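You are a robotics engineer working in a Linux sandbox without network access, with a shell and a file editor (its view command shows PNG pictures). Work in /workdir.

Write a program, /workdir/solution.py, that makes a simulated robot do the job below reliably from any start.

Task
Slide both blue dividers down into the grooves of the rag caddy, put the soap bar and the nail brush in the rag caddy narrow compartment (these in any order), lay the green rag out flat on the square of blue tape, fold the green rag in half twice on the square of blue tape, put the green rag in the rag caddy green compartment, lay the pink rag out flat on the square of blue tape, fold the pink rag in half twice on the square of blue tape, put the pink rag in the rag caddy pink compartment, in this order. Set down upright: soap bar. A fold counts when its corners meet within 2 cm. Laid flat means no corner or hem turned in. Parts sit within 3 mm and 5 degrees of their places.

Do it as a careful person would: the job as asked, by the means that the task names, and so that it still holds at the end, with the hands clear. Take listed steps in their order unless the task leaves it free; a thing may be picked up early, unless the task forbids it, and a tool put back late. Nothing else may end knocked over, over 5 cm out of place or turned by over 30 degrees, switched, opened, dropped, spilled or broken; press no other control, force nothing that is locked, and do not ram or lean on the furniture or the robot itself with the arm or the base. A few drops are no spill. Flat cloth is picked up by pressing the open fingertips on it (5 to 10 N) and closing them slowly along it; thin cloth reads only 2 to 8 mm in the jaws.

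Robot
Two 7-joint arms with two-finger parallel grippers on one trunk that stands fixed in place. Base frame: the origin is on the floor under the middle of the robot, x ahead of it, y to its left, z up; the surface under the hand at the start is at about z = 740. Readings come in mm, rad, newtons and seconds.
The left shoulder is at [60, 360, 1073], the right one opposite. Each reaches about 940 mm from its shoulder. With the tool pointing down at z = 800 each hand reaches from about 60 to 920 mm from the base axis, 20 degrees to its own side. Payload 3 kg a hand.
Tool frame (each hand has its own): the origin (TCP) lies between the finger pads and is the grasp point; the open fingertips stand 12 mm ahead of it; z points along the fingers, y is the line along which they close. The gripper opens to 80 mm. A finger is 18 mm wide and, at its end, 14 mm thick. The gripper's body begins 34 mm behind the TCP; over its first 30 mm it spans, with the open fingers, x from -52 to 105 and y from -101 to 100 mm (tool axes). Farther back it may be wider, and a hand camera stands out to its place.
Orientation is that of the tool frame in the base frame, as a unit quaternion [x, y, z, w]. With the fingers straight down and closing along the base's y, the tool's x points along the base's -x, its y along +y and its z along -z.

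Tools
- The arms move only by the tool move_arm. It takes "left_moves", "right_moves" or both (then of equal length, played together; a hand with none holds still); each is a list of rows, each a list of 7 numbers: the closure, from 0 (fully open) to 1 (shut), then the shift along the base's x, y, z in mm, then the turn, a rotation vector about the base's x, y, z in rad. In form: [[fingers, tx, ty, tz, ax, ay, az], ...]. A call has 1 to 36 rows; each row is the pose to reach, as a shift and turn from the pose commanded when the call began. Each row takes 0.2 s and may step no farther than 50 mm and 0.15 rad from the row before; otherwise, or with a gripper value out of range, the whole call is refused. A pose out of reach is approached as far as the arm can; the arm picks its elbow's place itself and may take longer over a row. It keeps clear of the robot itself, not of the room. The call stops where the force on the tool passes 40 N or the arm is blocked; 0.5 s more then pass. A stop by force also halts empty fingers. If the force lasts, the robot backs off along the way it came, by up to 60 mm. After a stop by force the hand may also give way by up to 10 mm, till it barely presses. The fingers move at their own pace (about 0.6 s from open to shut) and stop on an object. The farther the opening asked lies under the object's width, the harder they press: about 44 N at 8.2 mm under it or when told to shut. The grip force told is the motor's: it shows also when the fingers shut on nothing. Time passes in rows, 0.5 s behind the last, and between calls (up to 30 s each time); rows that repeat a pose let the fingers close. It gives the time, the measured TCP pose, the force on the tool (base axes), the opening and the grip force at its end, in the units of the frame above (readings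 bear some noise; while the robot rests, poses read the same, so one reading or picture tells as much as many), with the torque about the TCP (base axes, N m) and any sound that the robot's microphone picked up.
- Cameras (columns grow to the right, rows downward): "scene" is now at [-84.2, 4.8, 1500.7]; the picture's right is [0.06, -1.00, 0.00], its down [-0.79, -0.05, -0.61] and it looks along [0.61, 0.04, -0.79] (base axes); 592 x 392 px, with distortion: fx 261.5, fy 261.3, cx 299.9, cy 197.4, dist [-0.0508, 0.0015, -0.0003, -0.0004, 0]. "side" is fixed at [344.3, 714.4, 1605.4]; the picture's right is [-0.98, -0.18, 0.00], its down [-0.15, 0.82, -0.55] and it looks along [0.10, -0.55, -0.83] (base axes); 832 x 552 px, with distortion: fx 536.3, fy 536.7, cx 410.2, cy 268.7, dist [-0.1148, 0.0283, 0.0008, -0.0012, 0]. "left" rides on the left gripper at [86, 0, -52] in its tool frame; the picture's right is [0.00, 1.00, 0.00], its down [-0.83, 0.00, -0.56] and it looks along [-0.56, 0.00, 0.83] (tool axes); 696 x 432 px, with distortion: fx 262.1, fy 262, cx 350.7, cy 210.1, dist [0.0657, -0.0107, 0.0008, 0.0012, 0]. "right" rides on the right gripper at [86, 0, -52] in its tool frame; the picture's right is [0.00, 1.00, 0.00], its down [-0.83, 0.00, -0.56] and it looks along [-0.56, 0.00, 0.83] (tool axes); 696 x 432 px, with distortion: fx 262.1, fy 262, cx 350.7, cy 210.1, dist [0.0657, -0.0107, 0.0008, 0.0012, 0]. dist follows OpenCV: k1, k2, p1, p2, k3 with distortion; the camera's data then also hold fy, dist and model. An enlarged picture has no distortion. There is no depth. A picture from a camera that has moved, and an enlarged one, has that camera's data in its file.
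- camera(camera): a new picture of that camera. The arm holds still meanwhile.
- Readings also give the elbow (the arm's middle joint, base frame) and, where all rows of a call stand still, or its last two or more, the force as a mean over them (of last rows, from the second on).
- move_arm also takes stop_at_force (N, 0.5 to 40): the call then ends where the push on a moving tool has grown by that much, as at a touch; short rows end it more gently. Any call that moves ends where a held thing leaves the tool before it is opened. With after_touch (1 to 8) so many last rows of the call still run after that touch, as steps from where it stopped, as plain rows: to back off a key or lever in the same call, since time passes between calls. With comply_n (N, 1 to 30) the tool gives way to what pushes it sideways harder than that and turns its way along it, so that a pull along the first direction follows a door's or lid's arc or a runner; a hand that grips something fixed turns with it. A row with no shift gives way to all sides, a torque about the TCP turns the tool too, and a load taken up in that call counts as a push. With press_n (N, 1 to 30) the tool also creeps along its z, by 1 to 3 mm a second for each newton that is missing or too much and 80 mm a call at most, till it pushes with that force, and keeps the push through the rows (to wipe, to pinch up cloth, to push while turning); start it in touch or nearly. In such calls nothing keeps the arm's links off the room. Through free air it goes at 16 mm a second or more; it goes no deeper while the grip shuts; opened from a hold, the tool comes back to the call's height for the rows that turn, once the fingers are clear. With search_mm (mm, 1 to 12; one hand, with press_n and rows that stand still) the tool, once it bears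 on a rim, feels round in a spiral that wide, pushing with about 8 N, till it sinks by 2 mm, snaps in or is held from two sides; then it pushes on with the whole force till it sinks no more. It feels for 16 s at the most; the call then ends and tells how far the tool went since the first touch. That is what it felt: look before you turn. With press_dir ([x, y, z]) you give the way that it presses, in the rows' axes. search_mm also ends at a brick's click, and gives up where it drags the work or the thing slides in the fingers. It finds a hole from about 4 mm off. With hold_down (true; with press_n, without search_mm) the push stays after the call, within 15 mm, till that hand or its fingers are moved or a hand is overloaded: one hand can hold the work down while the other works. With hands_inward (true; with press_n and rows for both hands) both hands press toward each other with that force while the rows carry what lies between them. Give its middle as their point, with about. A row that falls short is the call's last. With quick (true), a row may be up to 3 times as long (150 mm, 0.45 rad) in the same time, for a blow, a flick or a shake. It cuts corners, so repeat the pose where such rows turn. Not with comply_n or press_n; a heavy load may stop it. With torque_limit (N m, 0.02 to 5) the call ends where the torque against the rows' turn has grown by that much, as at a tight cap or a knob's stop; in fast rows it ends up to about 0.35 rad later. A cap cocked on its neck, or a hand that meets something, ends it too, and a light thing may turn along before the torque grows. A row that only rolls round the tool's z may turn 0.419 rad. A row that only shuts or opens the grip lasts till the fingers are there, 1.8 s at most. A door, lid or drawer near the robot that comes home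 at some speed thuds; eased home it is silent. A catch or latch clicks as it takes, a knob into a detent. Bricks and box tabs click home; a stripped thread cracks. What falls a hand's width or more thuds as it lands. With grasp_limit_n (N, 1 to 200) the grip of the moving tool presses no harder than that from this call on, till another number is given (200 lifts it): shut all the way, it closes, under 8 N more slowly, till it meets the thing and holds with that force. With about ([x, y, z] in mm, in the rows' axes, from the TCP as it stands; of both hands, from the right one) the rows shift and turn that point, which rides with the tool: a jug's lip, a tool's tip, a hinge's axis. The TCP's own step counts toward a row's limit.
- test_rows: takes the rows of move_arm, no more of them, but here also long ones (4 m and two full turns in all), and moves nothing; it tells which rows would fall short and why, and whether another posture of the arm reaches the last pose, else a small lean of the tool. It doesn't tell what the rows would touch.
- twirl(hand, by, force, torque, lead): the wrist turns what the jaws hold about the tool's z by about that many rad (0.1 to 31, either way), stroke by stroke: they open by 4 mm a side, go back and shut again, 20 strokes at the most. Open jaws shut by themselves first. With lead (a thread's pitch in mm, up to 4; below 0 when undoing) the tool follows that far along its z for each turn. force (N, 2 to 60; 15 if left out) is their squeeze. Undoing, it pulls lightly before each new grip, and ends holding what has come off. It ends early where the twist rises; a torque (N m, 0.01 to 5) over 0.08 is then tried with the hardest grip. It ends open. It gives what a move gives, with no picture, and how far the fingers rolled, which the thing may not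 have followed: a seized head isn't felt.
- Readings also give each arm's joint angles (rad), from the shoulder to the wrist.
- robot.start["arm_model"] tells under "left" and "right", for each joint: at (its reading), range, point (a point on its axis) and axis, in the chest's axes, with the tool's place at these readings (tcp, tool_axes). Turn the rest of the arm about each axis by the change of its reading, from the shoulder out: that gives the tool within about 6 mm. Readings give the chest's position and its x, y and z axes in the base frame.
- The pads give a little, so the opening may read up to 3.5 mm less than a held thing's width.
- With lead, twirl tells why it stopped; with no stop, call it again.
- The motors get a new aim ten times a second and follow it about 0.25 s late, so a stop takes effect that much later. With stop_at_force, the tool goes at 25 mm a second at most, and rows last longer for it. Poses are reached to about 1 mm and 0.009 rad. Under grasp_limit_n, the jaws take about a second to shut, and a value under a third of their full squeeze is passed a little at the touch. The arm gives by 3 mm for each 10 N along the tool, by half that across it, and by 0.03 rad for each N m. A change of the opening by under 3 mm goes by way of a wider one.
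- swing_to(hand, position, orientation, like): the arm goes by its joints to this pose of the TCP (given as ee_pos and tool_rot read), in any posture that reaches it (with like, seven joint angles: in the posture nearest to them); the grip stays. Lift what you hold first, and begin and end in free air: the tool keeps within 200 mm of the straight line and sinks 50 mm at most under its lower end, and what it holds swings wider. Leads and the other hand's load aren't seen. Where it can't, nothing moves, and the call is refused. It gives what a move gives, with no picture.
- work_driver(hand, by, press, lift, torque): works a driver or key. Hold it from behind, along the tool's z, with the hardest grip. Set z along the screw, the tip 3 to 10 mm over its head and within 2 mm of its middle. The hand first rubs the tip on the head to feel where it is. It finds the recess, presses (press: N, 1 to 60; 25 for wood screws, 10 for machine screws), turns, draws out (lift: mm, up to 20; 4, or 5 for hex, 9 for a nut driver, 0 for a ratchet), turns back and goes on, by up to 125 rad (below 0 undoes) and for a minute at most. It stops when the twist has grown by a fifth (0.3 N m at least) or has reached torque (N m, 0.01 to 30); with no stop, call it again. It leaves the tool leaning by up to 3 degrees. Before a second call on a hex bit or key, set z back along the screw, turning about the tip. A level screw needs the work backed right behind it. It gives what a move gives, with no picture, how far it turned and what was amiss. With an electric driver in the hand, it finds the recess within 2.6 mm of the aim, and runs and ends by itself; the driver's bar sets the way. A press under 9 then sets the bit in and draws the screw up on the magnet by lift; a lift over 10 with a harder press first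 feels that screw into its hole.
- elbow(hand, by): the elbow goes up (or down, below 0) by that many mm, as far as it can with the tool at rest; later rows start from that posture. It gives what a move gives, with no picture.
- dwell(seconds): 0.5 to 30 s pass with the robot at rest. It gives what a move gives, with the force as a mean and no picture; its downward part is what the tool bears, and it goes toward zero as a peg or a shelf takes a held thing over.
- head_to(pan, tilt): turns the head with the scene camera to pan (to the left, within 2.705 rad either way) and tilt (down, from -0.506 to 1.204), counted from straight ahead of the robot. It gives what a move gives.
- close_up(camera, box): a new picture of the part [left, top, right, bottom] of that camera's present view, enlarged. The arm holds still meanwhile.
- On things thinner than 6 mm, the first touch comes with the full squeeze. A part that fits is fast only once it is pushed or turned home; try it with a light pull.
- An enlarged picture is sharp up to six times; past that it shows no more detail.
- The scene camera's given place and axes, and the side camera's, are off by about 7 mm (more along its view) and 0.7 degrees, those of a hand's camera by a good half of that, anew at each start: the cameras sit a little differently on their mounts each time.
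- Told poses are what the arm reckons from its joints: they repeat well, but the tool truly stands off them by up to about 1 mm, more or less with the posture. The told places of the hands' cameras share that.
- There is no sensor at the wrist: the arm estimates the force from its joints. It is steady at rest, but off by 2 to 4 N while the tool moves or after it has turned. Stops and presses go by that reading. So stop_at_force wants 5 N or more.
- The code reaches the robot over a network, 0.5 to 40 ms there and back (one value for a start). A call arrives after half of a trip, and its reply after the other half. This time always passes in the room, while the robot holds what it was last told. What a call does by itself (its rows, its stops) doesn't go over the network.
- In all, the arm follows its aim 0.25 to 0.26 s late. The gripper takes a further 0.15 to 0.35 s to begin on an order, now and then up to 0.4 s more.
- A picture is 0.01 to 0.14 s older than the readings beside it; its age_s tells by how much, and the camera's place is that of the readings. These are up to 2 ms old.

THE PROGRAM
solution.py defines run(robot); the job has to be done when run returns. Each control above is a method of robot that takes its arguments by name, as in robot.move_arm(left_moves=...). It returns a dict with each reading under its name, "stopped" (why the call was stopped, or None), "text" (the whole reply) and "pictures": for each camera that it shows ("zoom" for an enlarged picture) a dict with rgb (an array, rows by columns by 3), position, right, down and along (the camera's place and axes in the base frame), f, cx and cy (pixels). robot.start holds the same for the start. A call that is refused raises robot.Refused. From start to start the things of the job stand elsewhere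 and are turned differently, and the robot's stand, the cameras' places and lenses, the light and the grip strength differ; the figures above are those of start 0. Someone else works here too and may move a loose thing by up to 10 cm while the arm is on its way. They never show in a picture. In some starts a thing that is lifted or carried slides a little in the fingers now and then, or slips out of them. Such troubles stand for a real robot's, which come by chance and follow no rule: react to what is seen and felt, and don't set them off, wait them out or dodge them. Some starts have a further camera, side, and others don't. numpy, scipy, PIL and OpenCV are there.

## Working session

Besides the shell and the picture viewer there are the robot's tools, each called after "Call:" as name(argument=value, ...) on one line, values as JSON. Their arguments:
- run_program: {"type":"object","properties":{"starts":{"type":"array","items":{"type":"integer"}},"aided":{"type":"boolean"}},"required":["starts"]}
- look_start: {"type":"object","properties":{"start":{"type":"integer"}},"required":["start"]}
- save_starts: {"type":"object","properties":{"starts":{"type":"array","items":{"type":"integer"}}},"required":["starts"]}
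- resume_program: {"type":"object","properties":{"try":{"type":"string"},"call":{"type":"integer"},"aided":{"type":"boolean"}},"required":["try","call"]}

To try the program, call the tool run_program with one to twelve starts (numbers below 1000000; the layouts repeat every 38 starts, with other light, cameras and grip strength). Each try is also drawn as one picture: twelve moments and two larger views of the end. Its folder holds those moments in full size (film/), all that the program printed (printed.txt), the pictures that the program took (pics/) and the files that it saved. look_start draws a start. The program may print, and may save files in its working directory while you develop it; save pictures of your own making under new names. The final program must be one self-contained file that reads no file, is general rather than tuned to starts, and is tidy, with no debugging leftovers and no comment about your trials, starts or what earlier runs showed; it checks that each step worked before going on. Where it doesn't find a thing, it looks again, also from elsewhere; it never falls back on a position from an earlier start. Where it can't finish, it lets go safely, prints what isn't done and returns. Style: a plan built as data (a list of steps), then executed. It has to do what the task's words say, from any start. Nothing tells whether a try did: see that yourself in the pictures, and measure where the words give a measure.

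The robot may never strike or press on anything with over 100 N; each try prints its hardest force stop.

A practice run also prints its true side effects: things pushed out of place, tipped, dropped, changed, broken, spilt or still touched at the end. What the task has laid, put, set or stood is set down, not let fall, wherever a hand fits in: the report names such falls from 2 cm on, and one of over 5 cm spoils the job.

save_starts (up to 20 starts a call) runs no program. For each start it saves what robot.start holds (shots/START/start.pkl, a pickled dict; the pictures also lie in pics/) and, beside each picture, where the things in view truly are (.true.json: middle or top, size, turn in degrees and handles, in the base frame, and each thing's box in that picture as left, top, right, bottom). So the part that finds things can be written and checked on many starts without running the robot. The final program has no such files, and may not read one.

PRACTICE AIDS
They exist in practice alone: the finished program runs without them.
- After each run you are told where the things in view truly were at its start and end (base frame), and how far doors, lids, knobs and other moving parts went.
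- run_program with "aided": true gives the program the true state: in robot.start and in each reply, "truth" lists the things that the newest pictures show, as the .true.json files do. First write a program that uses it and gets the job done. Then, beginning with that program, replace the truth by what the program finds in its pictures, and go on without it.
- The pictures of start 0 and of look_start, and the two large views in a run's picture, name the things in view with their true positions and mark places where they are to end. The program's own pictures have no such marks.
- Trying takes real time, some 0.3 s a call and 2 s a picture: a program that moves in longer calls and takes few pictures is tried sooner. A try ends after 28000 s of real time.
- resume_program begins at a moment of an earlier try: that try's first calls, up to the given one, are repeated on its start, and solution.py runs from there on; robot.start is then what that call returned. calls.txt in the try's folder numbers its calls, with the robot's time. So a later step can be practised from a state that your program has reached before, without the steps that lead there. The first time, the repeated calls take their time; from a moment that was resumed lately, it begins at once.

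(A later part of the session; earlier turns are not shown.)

```bash
cd /workdir/dev; cat p4_cal.py p5_slide.py
```

```text
def calibrate(rig, views, model, pose, spans):
    """Finds a flat model's pose together with how each camera truly sits on its mount. None if they do not fit."""
    cameras = sorted({view.camera for view in views})
    spread = np.concatenate([np.repeat([0.012, 7.0] if c == "scene" else [0.007, 4.0], 3) for c in cameras])
    known = np.concatenate([rig.fix[c] for c in cameras])
    guess, sightings = np.r_[pose, known], []

    def edge_misses(x):
        for view in views:
            view.correct(x[3:].reshape(-1, 6)[cameras.index(view.camera)])
        return np.concatenate([np.zeros(0)] + [misses(v, s, frame_of(x[:3])) for v, s in zip(views, sightings)])

    for span in spans:
        edge_misses(guess)
        sightings = [sight(view, model, frame_of(guess[:3]), span) for view in views]
        if sum(map(len, sightings)) < 40 * len(views):
            return None
        for _ in range(4):
            sizes = np.abs(edge_misses(guess))
            weights = 1 / np.hypot(1, sizes / max(0.6, 1.5 * np.median(sizes)))
            guess = optimize.least_squares(lambda x: np.r_[weights * edge_misses(x), (x[3:] - known) / spread], guess,
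                                           x_scale=np.r_[1, 1, 0.005, spread / 4], max_nfev=6).x
    miss = np.median(np.abs(edge_misses(guess)))
    log('calib', guess[:2], round(math.degrees(guess[2]), 2), 'n', [len(s) for s in sightings], 'med', miss.round(3), *[(c[0], np.degrees(f[:3]).round(2).tolist(), f[3:].round(1).tolist()) for c, f in zip(cameras, guess[3:].reshape(-1, 6))])  #D
    if miss > 0.6 or np.abs(guess[3:] / spread).max() > 4.5:
        return None
    rig.fix.update(zip(cameras, guess[3:].reshape(-1, 6)))
    return guess[:3]


# ---------------------------------------------------------------- what is known of the table


class Part:
    """A box-shaped part. The jaws close along its own y at the own place grip, from an opening of gap."""

    def __init__(self, name, half, colour, stand, grip, gap):
        self.name, self.half, self.colour, self.stand, self.grip, self.gap = name, half, colour, stand, grip, gap
        self.last_seen = None

    def standing(self, pose, own, yaw=0.0):
        """Its frame when it stands at an own place of the caddy or the board, end for end if that suits the wrist."""
        xy = to_world(pose, vec(*own))
        return frame_of(np.r_[xy, easy_yaw("left", xy, pose[2] + yaw)], TABLE + FLOOR + self.half[2])


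class Loose:
    """The caddy or the board, with the parts that stand on it and show above the height lip.

    A handle is (own place, own heading of the hand, height, open gap, width). The load gives each part's own box."""

    def __init__(self, name, half, bare_model, lip, handles):
        self.name, self.half, self.bare_model, self.lip, self.handles = name, half, bare_model, lip, handles
        self.load = {}
        self.pose = None
        self.home = None

    def add(self, part, own, crosswise=False):
        self.load[part] = (part.half[[1, 0, 2]] if crosswise else part.half, at(own, FLOOR + part.half[2]))

    def remember(self):
        """Notes where it belongs before it is first moved."""
        if self.home is None:
            self.home = self.pose

    def footprint(self, pose=None):
        return to_world(self.pose if pose is None else pose, rectangle(*self.half))

    def spot(self, own):
        return to_world(self.pose, vec(*own))

    def model(self, eye):
        model = [(unhidden(marks, eye, self.load.values()), accept) for marks, accept in self.bare_model(eye)]
        for part, (half, centre) in self.load.items():
            if part.half is not BRUSH:
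                others = [box for other, box in self.load.items() if other is not part]
                marks = unhidden(box_marks(half - 0.4, eye, 3.5, centre), eye, others)
                model.append((marks[marks[:, 0, 2] > self.lip], step_from(part.colour)))
        return model


class Job:
    def __init__(self, robot):
        self.rig = Rig(robot)
        self.square = None
        self.caddy = Loose("rag caddy", CADDY_OUTER, caddy_model, RIM + 2,
                           [((x, y), QUARTER, RIM + 1, 26, 7) for y in (20, -110) for x in (-86.5, 86.5)])
        self.board = Loose("divider board", PLATE[:2], board_model, POST_TOP,
                           [((x, 0), 0.0, POST_TOP + 2, 80, 66) for x in POSTS])
        self.dividers = [Part("divider", DIVIDER, "blue", rack, vec(-16, 0, 10), 26.0) for rack in RACKS]
        self.soap = Part("soap bar", SOAP, "yellow", SOAP_STAND, vec(0, 0, 8), 80.0)
        self.brush = Part("nail brush", BRUSH, "tan", BRUSH_STAND, vec(0, 0, 8), 80.0)
        for part in self.dividers + [self.soap, self.brush]:
            self.board.add(part, part.stand)
        self.rags = {}
        self.chance = np.random.default_rng(0)

    def bench(self):
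        """Opposite corners of the part of the table that is searched and used."""
        return self.square[:2] + (-205, -490), self.square[:2] + (545, 830)

    def station(self):
        """Where on the square a rag is laid: off its middle, away from the right shoulder and the other rag."""
        return self.square[:2] + (np.clip(450 - self.square[0], 0, 22), 14)

    def work_area(self):
        """The part of the table that the rags and the hands sweep while a rag is flattened and folded."""
        low, high = self.square[:2] + (-200, -190), vec(725, self.square[1] + 245)
        return rectangle(*(high - low) / 2, (low + high) / 2)


def find_square(job):
    """Finds the tape, and learns from it how the cameras sit."""
    rig = job.rig
    for pan in (None, 0.0, 0.3, -0.3):
        if pan is not None:
            rig.park()
            rig.call("head_to", pan=pan, tilt=0.9)
            rig.look("scene")
        score, rough = match_pose(rig.wide["scene"], TAPE_LAYERS, np.radians(np.arange(-44, 46, 2)),
                                  vec(100, -600), vec(1000, 600), 4.0)
        if score < 0.25:
            continue
        views = []
        for ahead, aside, above, yaw in ((-110, 150, 280, 0.3), (0, 170, 260, 1.57), (130, 170, 220, 2.6)):
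            rig.move({h: [Aim((max(rough[0] + ahead, 430), rough[1] + SIGN[h] * aside, TABLE + above),
                              yaw=-SIGN[h] * yaw, gap=80)] for h in HANDS}, rest=1)
            views += [rig.look(hand) for hand in HANDS]
        rig.park()
        views.append(rig.overview(rough[:2] - 200, rough[:2] + 200))
        job.square = calibrate(rig, views, tape_model, rough, (34.0, 10.0, 3.0))
        if job.square is not None:
            rig.wall = job.square[1] - 500
            return
    raise Trouble("the square of tape is not in sight")


def best_fit(thing, view, poses, spans):
    """The best supported fit of a thing, begun at each of the poses and a little beside them."""
    offsets = ((0, 0), (25, 0), (-25, 0), (0, 20), (0, -20), (0, 40), (0, -40))
    starts = [nudged(frame_of(pose), (0, 5), offset) for pose in poses for offset in offsets]
    return max((fit_model([view], thing.model, start, ON_TABLE, spans) for start in starts), key=lambda fit: fit.support)


def survey(job, *things):
    """Finds things anywhere on the table with the scene camera, turning the head if need be."""
    rig = job.rig
    rig.park()
    low, high = job.bench()
    for pan in (None, 0.45, -0.25, 0.06):
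        if pan is not None:
            rig.call("head_to", pan=pan, tilt=0.9)
            rig.look("scene")
        wide = rig.overview(low + (60, 100), high - (60, 150))
        lost = []
        for thing in things:
            layers = CADDY_LAYERS
            if thing is job.board:
                layers = FULL_BOARD_LAYERS if job.soap in thing.load else BARE_BOARD_LAYERS
            score, pose = match_pose(wide, layers, np.radians(np.arange(0, 360, 4)), low, high, 5.0, thing.pose,
                                     job.rags.values())
            close = rig.overview(pose[:2] - 200, pose[:2] + 200)
            fit = best_fit(thing, close, [p for p in (pose, thing.pose) if p is not None], (22, 8, 4))
            dbg_pose(f'survey score {score:.2f} doubt {fit.doubt:.2f}', thing.name, pose_of(fit.frame), pose)  #D
            if score > 0.45:
                thing.pose = pose_of(fit.frame) if fit.doubt < 3 else pose
            else:
                lost.append(thing)
        things = lost
        if not things:
            return
    raise Trouble(f"the {things[0].name} is not in sight")


def recheck(job, thing, view):
    """Takes a thing's pose from a hand's picture. False if it is not about where it was."""
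    if thing is job.board:
        fit = best_fit(thing, view, [thing.pose], (14, 5, 2))
    else:
        fit = fit_model([view], thing.model, frame_of(thing.pose), ON_TABLE, (14, 5, 2))
    dbg_pose(f'recheck doubt {fit.doubt:.2f}', thing.name, pose_of(fit.frame))  #D
    if fit.doubt > 2.5:
        return False
    thing.pose = pose_of(fit.frame)
    return True


def inspect(job, thing, hand):
    """Looks down on a thing from across its length. False if it is not about where it was."""
    xy = within_reach(hand, thing.pose)
    across = thing.pose[2] + (QUARTER if thing is job.board else 0.0)
    yaws = [easy_yaw(hand, xy, across + k * math.pi, 2 * math.pi) for k in (0, 1)]
    yaw = max(yaws, key=lambda a: heading(a) @ (thing.pose[:2] - xy) + 15 * wrist_room(hand, xy, a)
              - 1000 * (wrist_room(hand, xy, a) < 0.3))
    job.rig.travel(hand, within_reach(hand, xy - 15 * heading(yaw)), TABLE + 170, yaw, gap=80)
    return recheck(job, thing, job.rig.look(hand))


def locate(job, thing, hand):
    for _ in range(3):
        if inspect(job, thing, hand):
            return
        survey(job, thing)
    raise Trouble(f"the {thing.name} cannot be made out")


# ---------------------------------------------------------------- sliding the caddy and the board


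def poses_between(start, goal, step):
    count = math.ceil((norm(goal[:2] - start[:2]) + 200 * abs(goal[2] - start[2])) / step)
    return np.linspace(start, goal, max(count, 1) + 1)


def obstacles(job, thing):
    other = job.board if thing is job.caddy else job.caddy
    return [other.footprint()] + list(job.rags.values())


def find_hold(job, thing, start, goal, far):
    """A hand, a handle and the hand's first yaw with which the thing slides straight from start to goal."""
    poses = poses_between(start, goal, 25.0)
    others = obstacles(job, thing)
    for other in others:
        least = min(10.0, *(clearance(thing.footprint(p), other) - 1 for p in (start, goal)))
        if any(clearance(thing.footprint(p), other) < least for p in poses):
            return None
    holds = []
    for hand, (rank, handle) in itertools.product(HANDS, enumerate(thing.handles)):
        own, across, _, gap, _ = handle
        spots = [to_world(p, vec(*own)) for p in poses]
        if not all(reaches(hand, xy, 315, far) for xy in spots):
            continue
        fingers = to_world(vec(*own, across), rectangle(12, gap / 2 + 16))
        if any(clearance(to_world(p, fingers), others[0]) < 0 for p in poses):
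            continue
        yaw = easy_yaw(hand, (spots[0] + spots[-1]) / 2, (start[2] + goal[2]) / 2 + across) - (goal[2] - start[2]) / 2
        if all(wrist_room(hand, xy, yaw + p[2] - start[2]) > 0.3 for xy, p in zip(spots, poses)):
            holds.append((max(reach_of(hand, xy) for xy in spots) + 40 * rank, hand, handle, yaw))
    return min(holds, key=lambda hold: hold[0])[1:] if holds else None


def plan_slide(job, thing, near, suits):
    """The first leg of a way, of one or two legs, to the pose nearest to near that suits."""
    far = 850.0 if thing is job.board and thing.load else STRETCHED
    low, high = job.bench()

    def poses_round(centre, step, turns):
        shifts = np.arange(-420, 421, step)
        offsets = np.array(list(itertools.product(shifts, shifts, turns)))
        cost = np.hypot(offsets[:, 0], offsets[:, 1]) + 160 * np.abs(offsets[:, 2])
        for pose in centre + offsets[np.argsort(cost)]:
            if any(reaches(hand, to_world(pose, vec(*handle[0])), 315, STRETCHED)
                   for hand in HANDS for handle in thing.handles):
                yield pose

    def is_free(pose):
        corners = thing.footprint(pose)
        room = 3.0 if thing.home is not None and norm(pose[:2] - thing.home[:2]) < 35 else 18.0
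        return (corners > low).all() and (corners < high).all() and all(
            clearance(corners, other) > room for other in obstacles(job, thing))

    centre = np.r_[near[:2], thing.pose[2] + wrap(near[2] - thing.pose[2])]
    fine = (centre + vec(x, y, 0) for x, y in sorted(itertools.product(range(-28, 29, 7), repeat=2), key=norm))
    poses = itertools.chain(fine, poses_round(centre, 20, np.arange(-6, 7) * 0.26))
    goals = list(itertools.islice((pose for pose in poses if suits(pose) and is_free(pose)), 150))
    for goal in goals:
        hold = find_hold(job, thing, thing.pose, goal, far)
        if hold:
            return goal, hold
    for via in itertools.islice(filter(is_free, poses_round(thing.pose, 60, np.arange(-2, 3) * 0.5)), 150):
        hold = find_hold(job, thing, thing.pose, via, far)
        if hold and any(find_hold(job, thing, via, goal, STRETCHED) for goal in goals[::12]):
            return via, hold
    return None


def slide(job, thing, goal, hold):
    """Takes the thing by a handle and slides it along the table, unless it has been moved meanwhile."""
    rig = job.rig
    hand, (own, _, level, gap, width), yaw = hold
    planned = thing.pose
    rig.park(OTHER[hand])
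    locate(job, thing, hand)
    if norm(thing.footprint() - thing.footprint(planned)) > 40:
        return
    yaw += wrap(thing.pose[2] - planned[2])
    grip = thing.spot(own)
    leaning = lean(hand, grip, yaw) if reach_of(hand, grip) > STRETCHED else {"pitch": 0.0, "roll": 0.0}
    z = TABLE + level + 12 * abs(leaning["roll"])
    above = at(grip, z) - 55 * attitude(yaw, **leaning)[:, 2]
    rig.travel(hand, above, above[2], yaw, **leaning, gap=gap)
    blocked = rig.go(hand, Aim(at(grip, z), pace=12), stop_at_force=12)
    if not blocked:
        rig.go(hand, Aim(gap=0))
        say(rig, 'slide grip', hand)  #D
    if not blocked and abs(rig.width(hand) - width) < 5 + width / 6:
        start = thing.pose
        thing.remember()
        goal = np.r_[goal[:2], start[2] + wrap(goal[2] - start[2])]
        rig.go(hand, *[Aim(at(to_world(p, vec(*own)), z + 0.3), yaw + p[2] - start[2])
                       for p in poses_between(start, goal, 9.0)[1:]], stop_at_force=25)
        say(rig, 'slid', hand)  #D
        angle = start[2] + rig.state(hand)[3] - yaw
        thing.pose = np.r_[rig.place(hand)[:2] - to_world(vec(0, 0, angle), vec(*own)), angle]
    rig.go(hand, Aim(gap=gap))
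    rig.go(hand, Aim(rig.place(hand) - 60 * rig.tool(hand)[:3, 2], pace=25))
    locate(job, thing, hand)


def shift(job, thing, near, suits):
    """Slides a thing till its pose suits; suits takes a pose and the margin to keep."""
    for _ in range(6):
        if suits(thing.pose, 0.0):
            return
        leg = plan_slide(job, thing, near(), lambda pose: suits(pose, 8.0))
        log('plan', thing.name, thing.pose, leg)  #D
        if leg is None:
            break
        slide(job, thing, *leg)
    if not suits(thing.pose, 0.0):
        raise Trouble(f"the {thing.name} could not be slid where it is needed")


def place_caddy(job):
    """Puts the caddy beside the work area with all its compartments in the left hand's reach."""
    spots = np.array([(x, y) for x in (-55, 55) for y in (MATS["green"], MATS["pink"], NARROW)])

    def suits(pose, margin):
        return clearance(job.caddy.footprint(pose), job.work_area()) >= margin and all(
            reaches("left", xy, NEAREST - 10 + margin, FARTHEST - margin) for xy in to_world(pose, spots))

    shift(job, job.caddy, lambda: job.caddy.pose, suits)


def fetch_board(job):
    """Brings all that stands on the board into the left hand's reach."""
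    spots = np.array([part.stand for part in job.board.load]).reshape(-1, 2)

    def suits(pose, margin):
        return clearance(job.board.footprint(pose), job.caddy.footprint()) >= 22 + margin and all(
            reaches("left", xy, NEAREST + margin, FARTHEST - margin) for xy in to_world(pose, spots))

    shift(job, job.board, lambda: job.board.pose, suits)


def clear_board(job):
    """Slides the empty board out of the work area, as near to where it belongs as may be."""
    board = job.board
    shift(job, board, lambda: board.pose if board.home is None else board.home,
          lambda pose, margin: clearance(board.footprint(pose), job.work_area()) >= margin)


def put_back(job):
    """Returns the board and the caddy to where they stood."""
    moved = [thing for thing in (job.board, job.caddy) if thing.home is not None]
    survey(job, job.board, job.caddy)
    for attempt, thing in enumerate(moved + moved):
        def suits(pose, margin):
            return norm(pose[:2] - thing.home[:2]) <= 38 - margin and abs(wrap(pose[2] - thing.home[2])) < 0.3

        try:
            shift(job, thing, lambda: thing.home, suits)
        except Trouble:
            if attempt >= len(moved):
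                raise
```

```bash
cd /workdir/dev; cat p6_parts.py
```

```text
# ---------------------------------------------------------------- the dividers, the soap and the brush


class Hold:
    """A part in a hand; within is the part's frame as seen from the tool."""

    def __init__(self, rig, hand, part, within):
        self.rig, self.hand, self.part, self.within = rig, hand, part, within
        self.width = rig.width(hand)

    def placed(self):
        return self.rig.tool(self.hand) @ self.within

    def aim(self, goal, above=0.0, **options):
        return self.rig.aim_at(self.hand, frame((0, 0, above)) @ goal @ np.linalg.inv(self.within), **options)

    def go(self, *aims, **options):
        """Moves the hand and makes sure that it still holds the part. Returns why it stopped, or None."""
        stopped = self.rig.go(self.hand, *aims, **options)
        self.part.last_seen = self.placed()[:2, 3]
        if self.rig.width(self.hand) < self.width - 3:
            raise Dropped
        return stopped

    def lift(self, z=TABLE + 112):
        here = self.rig.place(self.hand)[2]
        self.go(height(here + 18, pace=9), height(max(z, here + 18), pace=30))

    def release(self, room):
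        rig, hand = self.rig, self.hand
        rig.go(hand, Aim(gap=min(self.width + room, 80)))
        back = rig.tool(hand)[:3, 2]
        rig.go(hand, Aim(rig.place(hand) - 45 * back, pace=20), Aim(rig.place(hand) - 95 * back), rest=1)


def seize(rig, hand, part, placed, tool, gap, anyhow=False):
    """Brings the open hand to the tool frame and closes it on the part. Gives the hold, or None if it misses.

    Unless the part may be taken anyhow, the opening has to agree with its size."""
    within, way = np.linalg.inv(tool) @ placed, tool[:3, 2]
    x, y, z, yaw, pitch, roll, _ = rig.aim_at(hand, frame(tool[:3, 3] - 55 * way, tool[:3, :3])).values
    rig.travel(hand, vec(x, y), z, yaw, pitch, roll, gap)
    rig.go(hand, Aim(tool[:3, 3] + 3 * anyhow * way, yaw, pitch, roll, pace=10), stop_at_force=10)
    short = (tool[:3, 3] - rig.place(hand)) @ way
    if short < 7:
        rig.go(hand, Aim(gap=0))
        say(rig, f'seize {part.name} short {short:.1f}', hand)  #D
        if rig.width(hand) > 3 and (anyhow or abs(rig.width(hand) + 1 - 2 * np.abs(within[1, :3]) @ part.half) < 4):
            return Hold(rig, hand, part, frame((0, 0, short)) @ within)
        rig.go(hand, Aim(gap=gap))
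    log('   missed', round(short, 1))  #D
    rig.go(hand, Aim((x, y, z), pace=25), height(max(z, TRAVEL)))
    return None


def learn_caddy(job):
    """Measures the caddy from both sides, which also shows how the left camera sits."""
    rig, caddy = job.rig, job.caddy
    rig.park("right")
    for _ in range(3):
        locate(job, caddy, "left")
        views = []
        for groove, turned in ((GROOVES[0], False), (GROOVES[0], True), (MATS["pink"] + 40, True), (GROOVES[1], False)):
            xy = caddy.spot((0, groove))
            yaw = easy_yaw("left", xy, caddy.pose[2])
            if turned:
                yaw = max(yaw + vec(-math.pi, -2.4, math.pi, 2.4), key=lambda a: min(wrist_room("left", xy, a), 0.3))
            rig.go("left", Aim(at(xy, TABLE + 120), yaw, 0, 0, 80), rest=1)
            views.append(rig.look("left"))
        pose = calibrate(rig, views, caddy_model, caddy.pose, (5.0, 2.0))
        if pose is not None:
            caddy.pose = pose
            dbg_pose('learnt', caddy.name, pose)  #D
            return
    raise Trouble("the caddy cannot be measured")


def take_part(job, part):
    """Takes a part from its place on the board or, if it is not there, from wherever it lies."""
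    rig, board = job.rig, job.board
    for _ in range(2 if part in board.load else 0):
        locate(job, board, "left")
        if not reaches("left", board.spot(part.stand), NEAREST - 20, STRETCHED):
            fetch_board(job)
        placed = part.standing(board.pose, part.stand)
        part.last_seen = placed[:2, 3]
        dbg_box('on board', part.name, placed)  #D
        hold = seize(rig, "left", part, placed, placed @ frame(part.grip, DOWN), part.gap)
        if hold:
            del board.load[part]
            dbg_drop(job, hold)  #D
            return hold
    board.load.pop(part, None)
    return recover(job, part)


def look_past(job, hold):
    """Looks past the held part at the caddy, and follows the caddy if it has been moved. Returns the view."""
    rig = job.rig
    view = rig.look("left")
    if not recheck(job, job.caddy, view):
        own = np.linalg.inv(frame_of(job.caddy.pose)) @ hold.placed()
        survey(job, job.caddy)
        for above in (60, 0):
            hold.go(hold.aim(frame_of(job.caddy.pose) @ own, above), rest=1)
        view = rig.look("left")
        recheck(job, job.caddy, view)
    return view


def see_in_jaws(hold, view):
    """Measures how a divider now sits in the jaws. False if it has turned or sunk in them."""
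    placed, to_tool = hold.placed(), np.linalg.inv(hold.rig.tool("left"))
    whole = box_model(DIVIDER - (0, 0.15, 0.5), "blue")

    def edgewise(eye):
        """A side that is seen at a grazing angle mirrors the mats and does not show as blue."""
        return whole(eye * (1, 0, 1))

    def best(freedom, starts):
        fits = [fit_model([view], model, start, freedom, (12, 5, 2, 1)) for model in (whole, edgewise) for start in starts]
        fits = [fit for fit in fits if fit.doubt < 12 and abs(carried(to_tool, fit.frame[:3, 3])[1]) < 2]
        return max(fits, key=lambda fit: fit.support, default=Fit(placed, math.inf, -math.inf))

    level = best(ON_TABLE, [nudged(placed, (0,), shift) for shift in (0, -18, 18)])
    free = best(IN_JAWS, [nudged(placed, (4,), tilt) for tilt in (0, -20, 20)])
    sunk = np.abs(carried(np.linalg.inv(placed) @ free.frame, DIVIDER * [[-1, 0, 0], [1, 0, 0]])[:, 2]).max()
    slipped = sunk > 4 and free.support > level.support + 5
    hold.within = to_tool @ (free if slipped else level).frame
    dbg_box(f'in jaws slipped {slipped} sunk {sunk:.1f} doubt {level.doubt:.2f} {free.doubt:.2f} support {level.support:.0f} {free.support:.0f} {hold.within[:3, 3]} {np.degrees(rotvec_of(DOWN @ hold.within[:3, :3]))}', 'divider', hold.placed())  #D
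    return not slipped


def regrip(job, hold):
    """Stands the held divider on the bare table, lets it settle between the fingers and takes it afresh."""
    rig, part, spot = job.rig, hold.part, open_spot(job)
    yaw = easy_yaw("left", spot, spot[2])
    hold.lift()
    hold.go(Aim(at(spot, TABLE + 125), yaw, 0, 0, pace=35))
    hold.go(height(TOUCH + 4, pace=4), stop_at_force=14)
    standing = frame_of(np.r_[hold.placed()[:2, 3], yaw], TABLE + part.half[2])
    rig.go("left", Aim(gap=11))
    rig.go("left", rig.aim_at("left", standing @ frame(part.grip, DOWN), pace=6), rest=1)
    rig.go("left", Aim(gap=0))
    hold.within = np.linalg.inv(rig.tool("left")) @ standing
    say(rig, 'regripped', 'left')  #D
    hold.lift()


def thread_divider(hold, goal):
    """Dips one end into its groove and swings the other one in, each with a sweep across the rim to find it."""
    corner = DIVIDER * (-1, 0, -1)

    def aim(along, across, depth, tilt, twist, rows):
        pivot = frame(corner + (along, across, RIM - FLOOR - depth), turn([0, -tilt, twist]))
        return hold.aim(goal @ pivot @ frame(-corner), rows=rows)

    for _ in range(2):
        hold.go(aim(0.5, 0, -2.5, 0.06, 0, 2), rest=1)
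    hold.go(aim(0.5, 0, 4, 0.06, 0, 3), aim(0.5, 1.8, 4, 0.06, 0, 2), aim(0.5, -1.8, 4, 0.06, 0, 4),
            aim(0.5, 0, 4, 0.06, 0, 2), aim(-1.8, 0, 6, 0.06, 0, 3), aim(-1.8, 0, 7, 0.016, 0, 4),
            aim(-1.8, 0, 7, 0.016, 0.02, 3), aim(-1.8, 0, 7, 0.016, -0.02, 6), aim(-1.3, 0, 7, 0.008, 0, 3))


def insert_divider(job, hold, groove):
    """Lowers the held divider into its grooves. False if it keeps bearing on the rim."""
    rig, part = job.rig, hold.part

    def sits_well(above):
        hold.go(hold.aim(part.standing(job.caddy.pose, (0, groove)) @ frame((6, 0, 0)), above, pace=40), rest=1)
        return see_in_jaws(hold, look_past(job, hold))

    hold.lift()
    for attempt in range(5):
        if all(sits_well(above) or attempt >= 3 for above in (72, 46)):
            goal = part.standing(job.caddy.pose, (0, groove))
            thread_divider(hold, goal)
            here = rig.place("left")[2]
            if not hold.go(height(here - 8, pace=1.5), stop_at_force=7):
                hold.go(height(here - RIM + FLOOR + 5, pace=4), stop_at_force=12)
            say(rig, f'inserted short {hold.placed()[2, 3] - goal[2, 3]:.1f}', 'left')  #D
            if hold.placed()[2, 3] - goal[2, 3] < 20:
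                return True
            hold.go(height(here + 35, pace=8))
        regrip(job, hold)
    return False


def divider_misfits(job, part, groove):
    """How far the divider stands above its seat at either wall of the caddy; None if it is not in the grooves."""
    rig, caddy = job.rig, job.caddy

    def top_edges(eye):
        marks = box_marks(part.half, eye, 3.0)
        return [(marks[marks[:, 0, 2] > part.half[2] - 1], step_from("blue"))]

    for _ in range(3):
        aside = caddy.spot((0, groove - 70))
        rig.travel("left", aside, TABLE + 135, easy_yaw("left", aside, caddy.pose[2]), gap=80)
        view = rig.look("left")
        if recheck(job, caddy, view):
            seat = frame_of(caddy.pose) @ frame((0, groove, FLOOR + part.half[2]))
            fit = max((fit_model([view], top_edges, frame((0, 0, raised)) @ seat, (2, 4), (14, 4, 2)) for raised in (0, 16)),
                      key=lambda fit: fit.support)
            dbg_box(f'seated doubt {fit.doubt:.2f}', part.name, fit.frame)  #D
            misfits = carried(fit.frame, DIVIDER * [[-1, 0, -1], [1, 0, -1]])[:, 2] - TABLE - FLOOR
            return misfits if fit.doubt < 3 and misfits.max() < 30 else None
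        locate(job, caddy, "left")
    return None


def press_divider(job, groove, side):
    """Presses a divider home with the shut fingers, first toward the given side."""
    rig = job.rig
    for x in (55 * side, -55 * side, 0):
        xy = job.caddy.spot((x, groove))
        rig.travel("left", xy, TABLE + 105, easy_yaw("left", xy, job.caddy.pose[2] + QUARTER), gap=0)
        rig.go("left", height(TOUCH + FLOOR + 2 * DIVIDER[2] - 3, pace=4), stop_at_force=15)
        rig.go("left", height(TABLE + 105))


def seat_divider(job, hold, groove):
    """Slides the held divider down to its seat. False if it does not get there."""
    if not insert_divider(job, hold, groove):
        return False
    hold.release(20)
    for _ in range(4):
        misfits = divider_misfits(job, hold.part, groove)
        log('misfits', misfits)  #D
        if misfits is None:
            break
        if misfits.max() < 1.8:
            job.caddy.add(hold.part, (0, groove))
            return True
        press_divider(job, groove, np.sign(misfits[1] - misfits[0]))
    return False


def lower_into_narrow(job, hold, x):
    """Stands the held part in the narrow compartment and lets go. False if it keeps bearing on the rim."""
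    hold.lift()
    for miss in (0, -2, 2, -4, 4, 6):
        hold.go(hold.aim(hold.part.standing(job.caddy.pose, (x, NARROW), QUARTER), 62, pace=40), rest=1)
        look_past(job, hold)
        goal = hold.part.standing(job.caddy.pose, (x, NARROW + miss), QUARTER)
        hold.go(hold.aim(goal, 58))
        hold.go(hold.aim(goal, -1.0, pace=4), stop_at_force=7)
        say(job.rig, f'set short {hold.placed()[2, 3] - goal[2, 3]:.1f}', 'left')  #D
        if hold.placed()[2, 3] - goal[2, 3] < 14:
            hold.release(6)
            return True
    return False


def stand_brush(job, hold, x):
    """Sets the brush in the narrow compartment and pushes it to the end, which leaves room for the soap."""
    if not lower_into_narrow(job, hold, x):
        return False
    rig, caddy = job.rig, job.caddy
    behind, rest = BRUSH[1] + 14, 2 - CADDY_INNER[0] + BRUSH[1]
    start, end = caddy.spot((x + behind + 12, NARROW)), caddy.spot((rest + behind, NARROW))
    rig.travel("left", start, TABLE + 75, easy_yaw("left", start, caddy.pose[2] + QUARTER), gap=0)
    if not rig.go("left", height(TABLE + 32, pace=10), stop_at_force=8):
        rig.go("left", Aim(at(end, TABLE + 32), pace=4), stop_at_force=8)
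        rig.go("left", Aim(at((rig.place("left")[:2] * 3 + start) / 4, TABLE + 34)))
    rig.go("left", height(TABLE + 75, pace=20), height(TABLE + 125), rest=1)
    caddy.add(hold.part, (rest, NARROW), crosswise=True)
    return True


def print_on(view, placed):
    """The share of dark print on the soap's top face, if the view shows that face as yellow."""
    if unit(view.place - placed[:3, 3]) @ placed[:3, 2] < 0.35:
        return 0.0
    face = carried(placed, lattice(np.arange(-7, 7.1, 0.7), np.arange(-19, 19.1, 0.7), SOAP[2:]))
    tint = view.tint(view.sample(view.project(face)[None]))
    if has_colour(tint, "yellow").mean() < 0.6:
        return 0.0
    return float(np.mean(tint[..., 2] < np.percentile(tint[..., 2], 90) - 0.2))


def stand_soap(job, hold, x):
    """Sets the soap in the narrow compartment. False unless it then stands there with its label up."""
    if not lower_into_narrow(job, hold, x):
        return False
    rig, caddy = job.rig, job.caddy
    xy = caddy.spot((x, NARROW))
    yaw = easy_yaw("left", xy, caddy.pose[2] + QUARTER)
    rig.travel("left", xy + 70 * heading(yaw), TABLE + 120, yaw, 0.2, gap=80)
    view = rig.look("left")
    shares = [print_on(view, hold.part.standing(caddy.pose, (x, NARROW + dy), QUARTER)) for dy in (-5, 0, 5)]
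    log('label', np.round(shares, 2).tolist(), _G['truth'].get('soap bar')); keep([view], 'label')  #D
    if max(shares) < 0.12:
        return False
    caddy.add(hold.part, (x, NARROW), crosswise=True)
    return True


def install(job, part, place_it, where):
    """Takes a part and places it, again and again if it slips or does not go in."""
    for _ in range(6):
        try:
            if place_it(job, take_part(job, part), where):
                return
        except Dropped:
            log('DROPPED', part.name)  #D
        empty_hands(job)
    raise Trouble(f"the {part.name} is not in its place")
```

```bash
cd /workdir/dev; sed -n 250,329p p6_recover.py; cat tr2.py t_arm.py t_air.py; ls ../runs | grep 036
```

```text
    hold.go(Aim(pitch=0, roll=0))
    return hold


def nudge(job, hand, placed):
    """Drags a part that no grip fits round toward where there is more room."""
    rig, xy = job.rig, placed[:2, 3]

    def merit(goal):
        if in_box(to_own(job.caddy.pose, xy), *CADDY_INNER):
            return -min(norm(job.caddy.spot((0, y)) - goal) for y in MATS.values())
        return min(room_on_table(job, rectangle(1, 1, goal)), 90) - 0.3 * abs(reach_of(hand, goal) - 540)

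    goal = max((xy + 45 * heading(angle) for angle in np.arange(0, 2 * math.pi, 0.3)), key=merit)
    yaw = easy_yaw(hand, xy, bearing(goal - xy))
    for thing in (job.caddy, job.board):
        thing.remember()
    rig.travel(hand, xy, TABLE + 100, yaw, **lean(hand, xy, yaw), gap=0)
    rig.go(hand, height(TOUCH, pace=5), stop_at_force=6)
    rig.go(hand, Aim(rows=5), Aim(at(goal, rig.place(hand)[2]), pace=4), press_n=9)
    say(rig, f'nudged from {xy} to {goal}', hand)  #D
    rig.go(hand, height(TRAVEL, pitch=0, roll=0, pace=25))


def feel_in_narrow(job, part):
    """Tries for a part in the narrow compartment, where wood hides it from the cameras."""
    x = np.clip(to_own(job.caddy.pose, part.last_seen)[0], -28, 28)
    for spot in sorted(np.arange(-28, 29, 7), key=lambda other: abs(other - x))[:5]:
        placed = part.standing(job.caddy.pose, (spot, NARROW), QUARTER)
        hold = seize(job.rig, "left", part, placed, placed @ frame(part.grip, DOWN), part.gap)
        if hold:
            return hold
    raise Trouble(f"the {part.name} is not in sight")


def recover(job, part):
    """Finds a part wherever it lies and turns it till the left hand holds it upright."""
    rig, flat, failures = job.rig, part.half is DIVIDER, 0
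    for _ in range(12):
        placed = find_part(job, part)
        if placed is None:
            if flat or job.brush in job.caddy.load:
                raise Trouble(f"the {part.name} is not in sight")
            return feel_in_narrow(job, part)
        hand, upright = "left", placed[2, 2] > (0.72 if flat else 0.9)
        if upright:
            grip = best_grip(job, hand, part.half, placed, [(1, 2)], (16, 0, 32, -16, 45) if flat else (0,))
        elif flat:
            hand = "right"
            grip = best_grip(job, hand, part.half, placed, [(2, 1)], (68,), (-0.45,))
        else:
            hinge = unit(np.cross(placed[:3, 2], (0, 0, 1))) if placed[2, 2] > -0.8 else placed[:3, 1]
            grip = best_grip(job, hand, part.half, placed, [(0, 1), (0, 2), (1, 0), (1, 2)], (0,), (-0.45, 0.85),
                             lambda tool, pitch: tool[:3, 1] @ hinge * np.sign(pitch) < -0.8)
        plain = grip is None or failures >= 2
        if plain:
            hand = hand_for(placed[:2, 3])
            grip = any_grip(job, hand, part, placed)
        log('RECOVER', part.name, hand, 'upright', upright, 'plain', plain, grip and (np.round(angles_of(grip.tool[:3, :3]), 2).tolist(), grip.gap))  #D
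        rig.park(OTHER[hand])
        hold = grip and seize(rig, hand, part, placed, grip.tool, grip.gap, plain)
        failures = 0 if plain or hold else failures + 1
        if hold is None:
            if plain:
                nudge(job, hand, placed)
        elif plain or not (upright or flat):
            hold.lift()
            if plain:
                part.last_seen = set_aside(job, hand, grip.pitch, 0.0 if flat else job.chance.uniform(-1.5, 1.5))
            else:
                part.last_seen = set_aside(job, hand, 0.4 - grip.pitch)
        else:
            if not upright:
                hold = hand_across(job, hold)
            if hold.within[0, 0] > 0:
                hold.within = hold.within @ frame((0, 0, 0), turn([0, 0, math.pi]))
            if flat:
                regrip(job, hold)
            return hold
    raise Trouble(f"the {part.name} cannot be taken up again")
import sys,re,glob
for d in sorted(glob.glob(f'/workdir/runs/{sys.argv[1]}_start*'),key=lambda d:int(d.split('start')[1])):
    out=''
    for l in open(d+'/log.txt'):
        c=l.split()[1] if l[0].isdigit() else ''
        if '=====' in l: out+='\n  ['+l.split('===== ')[1].strip()[:14]+']'
        elif m:=re.search(r'OUTLINE area (\S+) corners (\d+) .* hems (\d)',l): out+=f' |{c} {m[1][1:4]}c{m[2]}h{m[3]}'
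        elif m:=re.search(r'SCAN length (\d+)',l): out+=f' L{m[1]}'
        elif m:=re.search(r'TOOK \w+ w (\S+).*corners at \[(.*)\]',l): out+=' t'+('('+','.join(m[2].split()[:3])+')' if float(m[1])>.9 else 'X')
        elif m:=re.search(r'relay sense (\S+)',l): out+=' R'+m[1]
        elif m:=re.search(r'diagonals (\S+) (\S+)',l): out+=f' d{float(m[1]):.0f}/{float(m[2]):.0f}'
        elif 'STOP' in l: out+=f' STOP{c}'
        elif 'DROPPED' in l: out+=f' DROP{c}'
        elif 'FLAT' in l: out+=f' FLAT{c}'
        elif m:=re.search(r'FOLD1 miss (\[.*?\]) (\[.*?\])',l): out+=' F1'+re.sub(r'\s+',' ',m[1]+m[2])
        elif m:=re.search(r'(FOLD2|STOWED) \w+ spread (\S+)',l): out+=f' {m[1]}{c}={m[2]}'
        elif 'TROUBLE' in l or 'Traceback' in l: out+=' TROUBLE'
    print('##',d.split('/')[-1],out)
from offv import *
st=pickle.load(open('/workdir/shots/0/start.pkl','rb'))
class Fake:
    """Kinematic stand-in for the robot."""
    Refused=ValueError
    def __init__(s):
        s.start=st; s.arms={h:Arm(st,h) for h in HANDS}; s.q={h:np.array(st[h+'_joint angles']) for h in HANDS}; s.w={h:80 for h in HANDS}; s.worst=[]
    def reply(s):
        r=dict(stopped=None,text='')
        for h in HANDS:
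            P,A,T=s.arms[h].chain(s.q[h]); r.update({h+'_ee_pos':T[:3,3],h+'_tool_rot':Rotation.from_matrix(T[:3,:3]).as_quat(),h+'_joint angles':s.q[h],h+'_width':max(s.w[h],3),h+'_elbow':P[3],h+'_contact_force':[0,0,0]})
        return r
    def move_arm(s,**k):
        for h in HANDS:
            T=s.arms[h].chain(s.q[h])[2]
            for row in k.get(h+'_moves',[]):
                G_=frame(T[:3,3]+row[1:4],turn(row[4:])@T[:3,:3])
                for _ in range(3): s.q[h]=s.arms[h].follow(s.q[h],G_)
                s.w[h]=80*(1-row[0]); e,sw=s.arms[h].elbow(s.q[h]); lim=s.arms[h].limits
                room=np.minimum(s.q[h]-lim[0],lim[1]-s.q[h]); s.worst.append((h,SIGN[h]*e[1],sw,room.min(),room.argmin()+1))
        return s.reply()
    def elbow(s,hand,by):
        a=s.arms[hand]; T=a.chain(s.q[hand])[2]
        for _ in range(200):
            P,A,N=a.chain(s.q[hand]); n=np.linalg.svd(np.r_[np.cross(A,N[:3,3]-P).T/1000,A.T])[2][-1]
            q=max((a.follow(s.q[hand]+k*n,T) for k in (-0.03,0.03)),key=lambda q:a.elbow(q)[0][2])
            if a.elbow(q)[0][2]<=P[3,2]: break
            s.q[hand]=q
        print('     elbow',hand,s.q[hand].round(2).tolist()); return s.reply()
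    def swing_to(s,hand,position,orientation,like):
        q=np.array(like)
        for _ in range(20): q=s.arms[hand].follow(q,frame(position,Rotation.from_quat(orientation).as_matrix()))
        s.q[hand]=q; return s.reply()
    def dwell(s,seconds): return s.reply()
    def report(s,tag):
        out=[]
        for h in HANDS:
            w=[x for x in s.worst if x[0]==h]
            if w: m=min(w,key=lambda x:x[3]); out.append(f'{h}: elbow out {max(x[1] for x in w):.0f} swivel {min(x[2] for x in w):.0f}..{max(x[2] for x in w):.0f} room {m[3]:.2f} j{m[4]}')
        print(tag,*out,sep=' | '); s.worst=[]
import offv
offv.dbg_reply=lambda *a:None; offv.log=lambda *a:None; offv.say=lambda *a:None
def fresh():
    f=Fake(); f.start=dict(st,**f.reply()); rig=Rig(f); rig.park()
    for h in HANDS: rig.call('swing_to',hand=h,position=rig.place(h),orientation=[0,1,0,0],like=AT_EASE)
    f.worst=[]; return f,rig
if __name__=='__main__':
    f,rig=fresh(); print(f.q, rig.arms['right'].elbow(f.q['right']))
    for y in (0,110):
      for xy,yaw in (((471,56),0.28),((381,0),0.73),((557,278),0.27),((500,-100),2.5)):
        f,rig=fresh(); rig.travel('right',vec(*xy),800,yaw,-0.45); rig.go('right',height(760)); f.report('  seize')
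        rig.go('right',height(910),Aim((610,y,TABLE+230),math.pi,-0.45,0,pace=30),Aim(roll=-0.9)); f.report(f'  across {y}')
        rig.go('right',Aim(rig.place('right')-95*rig.tool('right')[:3,2])); rig.go('right',Aim(roll=0,pitch=0)); rig.park('right'); f.report('  away')
import glob,pickle,numpy as np,cv2,re,sys
def airs(run='036'):
    out=[]
    for d in sorted(glob.glob(f'/workdir/runs/{run}_start*')):
        fs=sorted(glob.glob(d+'/d*_top.pkl'),key=lambda f:int(re.search(r'd(\d+)_top',f)[1]))
        L=open(d+'/log.txt').read().split('OUTLINE area ')
        for k,f in enumerate(fs):
            prev=L[k]
            if 'TOOK' in prev and 'DROPPED' not in prev and '=====' not in prev.split('TOOK')[-1]:
                out.append((d.split('start')[1]+':'+re.search(r'd(\d+)_top',f)[1],float(L[k+1][:5]),f))
    return out
if __name__=='__main__':
    ims=[]
    for tag,a,f in airs():
        o=pickle.load(open(f,'rb')); im=np.ascontiguousarray(o['rgb'][::-1,::-1,::-1])
        for i,c in enumerate(o['truth']):
            p=c[:2]-o['low']; p=(int(im.shape[1]-1-p[1]),int(im.shape[0]-1-p[0])); cv2.circle(im,p,5,(0,0,0),2); cv2.putText(im,str(i),(p[0]+5,p[1]),0,.7,(0,0,200),2)
        c=o['truth'][:,:2].mean(0)-o['low']; m=(im.shape[1]-1-c[1],im.shape[0]-1-c[0])
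        im=cv2.getRectSubPix(im,(400,330),m); im=cv2.resize(im,(220,182),interpolation=cv2.INTER_AREA)
        cv2.putText(im,tag+f' {a:.2f}',(3,177),0,.5,(0,255,255),2); ims.append(im)
    print(len(ims))
    while len(ims)%8: ims.append(ims[0]*0)
    cv2.imwrite('/tmp/m.png',np.vstack([np.hstack(ims[i:i+8]) for i in range(0,len(ims),8)]))
036_start0
036_start10
036_start2
036_start3
036_start4
036_start6
036_start7
036_start9
```

```bash
cd /workdir/dev; python3 tr2.py 036; python3 t_air.py; cat t_m.py; tail -3 ../runs/036_start*/log.txt | grep -v "^$" | cut -c1-150
```

```text
## 036_start0 
  [square]
  [clear]
  [green] |c46 .25c4h0 STOPc48 L314 t(28,82,144) L327 t(53,70,93) |c105 .56c2h1 R-1 STOPc112 DROPc112 |c120 .96c3h2 R-1 |c132 .97c3h2 R-1 |c144 .97c3h2 R-1 STOPc147 DROPc148 |c158 .36c2h0 L201 t(20,71,79) L326 t(76,87,117) |c218 .61c3h0 STOPc224 DROPc225 STOPc227 |c236 .34c1h0 L289 t(28,84,95) L332 t(62,78,88) |c295 .44c2h0 STOPc301 STOPc303 DROPc303 STOPc305 |c314 .28c1h0 L302 t(34,81,113) L317 t(25,81,150) L327 tX L329 t(52,67,81) |c423 .50c0h0 STOPc429 STOPc431 DROPc431 STOPc433 |c442 .32c2h0 L236 t(17,154,165) L331 t(75,83,120) TROUBLE
## 036_start2 
  [square]
  [clear]
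  [green] |c45 .27c4h0 STOPc51 STOPc53 DROPc53 STOPc55 |c64 .34c4h0 L266 t(32,49,122) L323 t(20,82,121) |c124 .71c3h2 R-1 |c135 .92c3h2 R-1 |c146 .96c4h4 d361/371 |c152 .00c4h4 d372/380 STOPc155 |c158 .00c4h4 d375/378 FLATc158 F1[ 5. -1. 8.][ 6. -0. 2.] FOLD2c182=14.2 STOWEDc192=252.8
  [pink] |c194 .35c3h0 L329 t(26,110,130) L333 t(56,66,119) |c254 .68c2h1 R-1 |c265 .87c3h2 R-1 STOPc267 STOPc270 DROPc272 |c280 .87c3h2 R-1 |c291 .87c3h2 R-1 STOPc294 |c302 .87c3h2 R-1 |c313 .87c3h2 R-1 |c325 .88c3h2 R-1 |c336 .88c3h2 R-1 |c347 .88c3h2 R-1 STOPc350 DROPc351 |c361 .38c1h0 L338 t(61,81,104) |c396 .71c2h0 L284 t(17,84,89) L316 t(20,76,154) L327 t(71,86,104) TROUBLE
## 036_start3 
  [square]
  [clear]
  [green] |c35 .23c1h0 STOPc41 STOPc43 DROPc43 STOPc45 |c54 .27c1h0 L235 t(23,124,137) L280 t(35,62,67) L333 t(59,68,96) |c138 .53c1h0 L302 t(28,76,144) L326 t(86,89,94) |c198 .43c1h0 L314 t(28,67,83) L324 t(62,81,91) |c258 .54c2h1 R-1 STOPc265 DROPc265 |c275 .35c1h0 L239 t(35,54,132) L328 t(69,79,107) |c334 .56c2h1 R-1 |c345 .95c4h4 d357/370 |c351 .99c4h4 d372/373 FLATc351 F1[ 6. 5.1 11. ][4. 0. 3.] FOLD2c375=30.3 DROPc381 |c385 .27c2h0 L172 t(62,81,85) L239 t(22,28,129) L236 t(67,80,237) L242 t(48,72,229) L250 t(44,48,169) L310 t(54,69,103) |c544 .71c0h0 L315 t(25,91,133) L338 t(70,74,90) |c603 .63c2h1 R-1 |c614 .92c4h4 d355/372 |c620 .98c4h4 d373/373 FLATc620 F1[7. 4. 0.][ 4. -1. 1.] FOLD2c644=14.2 DROPc650
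  [pink] |c654 .40c1h0 L326 t(19,103,111) L327 t(58,100,103) |c714 .66c2h1 R-1 |c726 .94c3h2 R-1 |c739 .86c3h1 R1 |c750 .93c3h2 R-1 DROPc758 |c767 .93c3h2 R-1 STOPc777 DROPc777 |c787 .94c3h2 R1 |c798 .94c3h2 R-1 STOPc800 STOPc803 DROPc805 STOPc808 |c814 .94c3h2 R-1 STOPc816 DROPc821 STOPc824 STOPc826 |c831 .94c3h2 R-1 STOPc841 DROPc841 |c851 .95c3h2 R-1 DROPc859 STOPc863 |c869 .95c3h1 L301 t(24,81,83) L309 t(30,112,123) L332 t(67,79,84) TROUBLE
## 036_start4 
  [square]
  [clear]
  [green] |c35 .29c4h0 L288 t(23,76,167) L330 t(68,76,94) |c94 .42c1h0 L334 t(21,127,134) L339 t(56,66,73) |c153 .56c2h1 R-1 |c164 .89c2h1 R-1 |c176 .94c1h0 L320 t(27,81,99) L323 t(76,82,88) |c235 .54c1h0 L301 t(21,127,141) L319 t(60,106,120) |c295 .50c0h0 L322 t(23,125,126) L321 t(93,104,109) |c354 .33c0h0 L310 t(29,140,149) L335 t(76,86,107) |c413 .63c1h0 L297 t(21,110,137) L316 t(20,126,136) L335 t(76,81,106) |c498 .65c1h0 STOPc504 STOPc506 DROPc506 STOPc508 |c517 .31c1h0 L314 t(18,108,126) L338 t(58,70,83) |c577 .37c2h0 L305 t(19,108,172) L332 t(57,87,95) TROUBLE
## 036_start6 
  [square]
  [clear]
  [green] |c45 .27c2h0 L232 t(28,46,169) L291 t(39,56,139) L314 tX L318 tX L319 t(62,72,114) |c177 .60c6h0 L303 t(31,88,145) L311 t(27,91,126) L311 tX L318 tX L321 t(46,75,130) |c307 .74c2h1 R-1 |c318 .93c4h4 d362/368 STOPc321 |c324 .98c4h4 d368/378 |c330 .00c4h4 d375/378 FLATc330 F1[5. 3.1 0. ][7. 1.1 0. ] FOLD2c354=34.7 STOWEDc364=132.7
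  [pink] |c366 .37c3h0 L354 t(82,93,122) STOPc395 DROPc395 |c404 .35c1h0 L310 t(20,97,105) L317 t(27,82,153) L326 STOPc479 t(60,80,133) |c488 .67c2h1 R-1 DROPc495 |c503 .65c2h1 R-1 DROPc510 |c518 .65c2h1 R-1 DROPc525 |c533 .65c2h1 R-1 DROPc540 |c548 .64c2h1 R-1 DROPc555 |c563 .64c2h1 R-1 |c577 .97c4h4 d365/371 STOPc580 |c584 .00c4h4 d373/378 FLATc584 F1[7. 0.9 5. ][7. 1.9 1. ] FOLD2c608=12.1 STOWEDc618=80.2
## 036_start7 
  [square]
  [clear]
  [green] |c44 .25c2h0 STOPc50 STOPc52 DROPc52 STOPc54 |c63 .23c1h0 L226 t(18,57,111) L333 t(62,79,87) |c123 .54c2h0 L284 t(20,103,148) L326 t(80,81,148) |c182 .35c1h0 L322 STOPc204 t(24,122,146) L332 t(60,81,114) |c241 .51c1h0 L323 t(23,97,143) L330 t(60,75,82) |c300 .40c2h0 L278 t(37,125,185) L319 t(20,114,145) L325 t(62,84,110) |c386 .49c1h0 L315 t(19,136,141) L330 t(59,96,97) |c445 .53c0h0 L328 t(19,144,152) L339 t(60,66,69) |c504 .52c0h0 L296 t(17,111,133) L333 t(58,87,114) |c564 .53c0h0 L321 t(25,151,156) L329 t(57,90,103) |c623 .54c0h0 L309 t(22,116,142) L332 t(57,114,134) |c682 .52c1h0 L290 t(33,102,120) L370 t(60,86,114) TROUBLE
## 036_start9 
  [square]
  [clear] STOPc47 STOPc55 STOPc63 STOPc71 STOPc79 STOPc87 TROUBLE
## 036_start10 
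  [square]
  [clear]
  [green] |c45 .27c3h0 L288 tX L299 tX L306 t(26,85,167) L320 t(59,69,71) |c151 .50c0h0 L303 t(21,89,128) L328 t(42,58,123) |c210 .43c0h0 L275 t(5,169,173) L309 t(25,153,182) DROPc270 |c278 .30c1h0 STOPc284 DROPc285 STOPc287 |c296 .26c2h0 L262 t(30,71,177) L332 t(69,77,101) |c356 .63c3h1 R-1 |c367 .91c4h3 R-1 STOPc370 |c378 .85c4h2 R-1 |c389 .91c3h2 R-1 |c401 .94c3h2 R-1 |c412 .94c3h2 R-1 STOPc415 STOPc421 |c423 .94c2h1 R-1 STOPc426 TROUBLE
38
import glob,pickle,numpy as np,cv2,re,sys
ims=[]
for d in sorted(glob.glob('/workdir/runs/036_start*')):
    fs=sorted(glob.glob(d+'/d*_top.pkl'),key=lambda f:int(re.search(r'd(\d+)_top',f)[1]))
    areas=[float(m[1]) for m in re.finditer(r'OUTLINE area (\S+)',open(d+'/log.txt').read())]
    for f,a in zip(fs,areas):
        if a<0.84 or a>0.975: continue
        o=pickle.load(open(f,'rb')); im=np.ascontiguousarray(o['rgb'][::-1,::-1,::-1])
        for i,c in enumerate(o['truth']):
            p=c[:2]-o['low']; p=(int(im.shape[1]-1-p[1]),int(im.shape[0]-1-p[0])); cv2.circle(im,p,4,(0,0,0),1); cv2.putText(im,f'{c[2]-740:.0f}',(p[0]+5,p[1]),0,.6,(0,0,200),2)
        c=o['truth'][:,:2].mean(0)-o['low']; m=(im.shape[1]-1-c[1],im.shape[0]-1-c[0])
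        im=cv2.getRectSubPix(im,(360,360),m); im=cv2.resize(im,(220,220),interpolation=cv2.INTER_AREA)
        cv2.putText(im,d.split('start')[1]+':'+re.search(r'd(\d+)_top',f)[1]+f' {a:.2f}',(3,215),0,.5,(0,255,255),2); ims.append(im)
print(len(ims))
ims=ims[:40]
while len(ims)%8: ims.append(ims[0]*0)
cv2.imwrite('/tmp/m.png',np.vstack([np.hstack(ims[i:i+8]) for i in range(0,len(ims),8)]))tail: option used in invalid context -- 3
```

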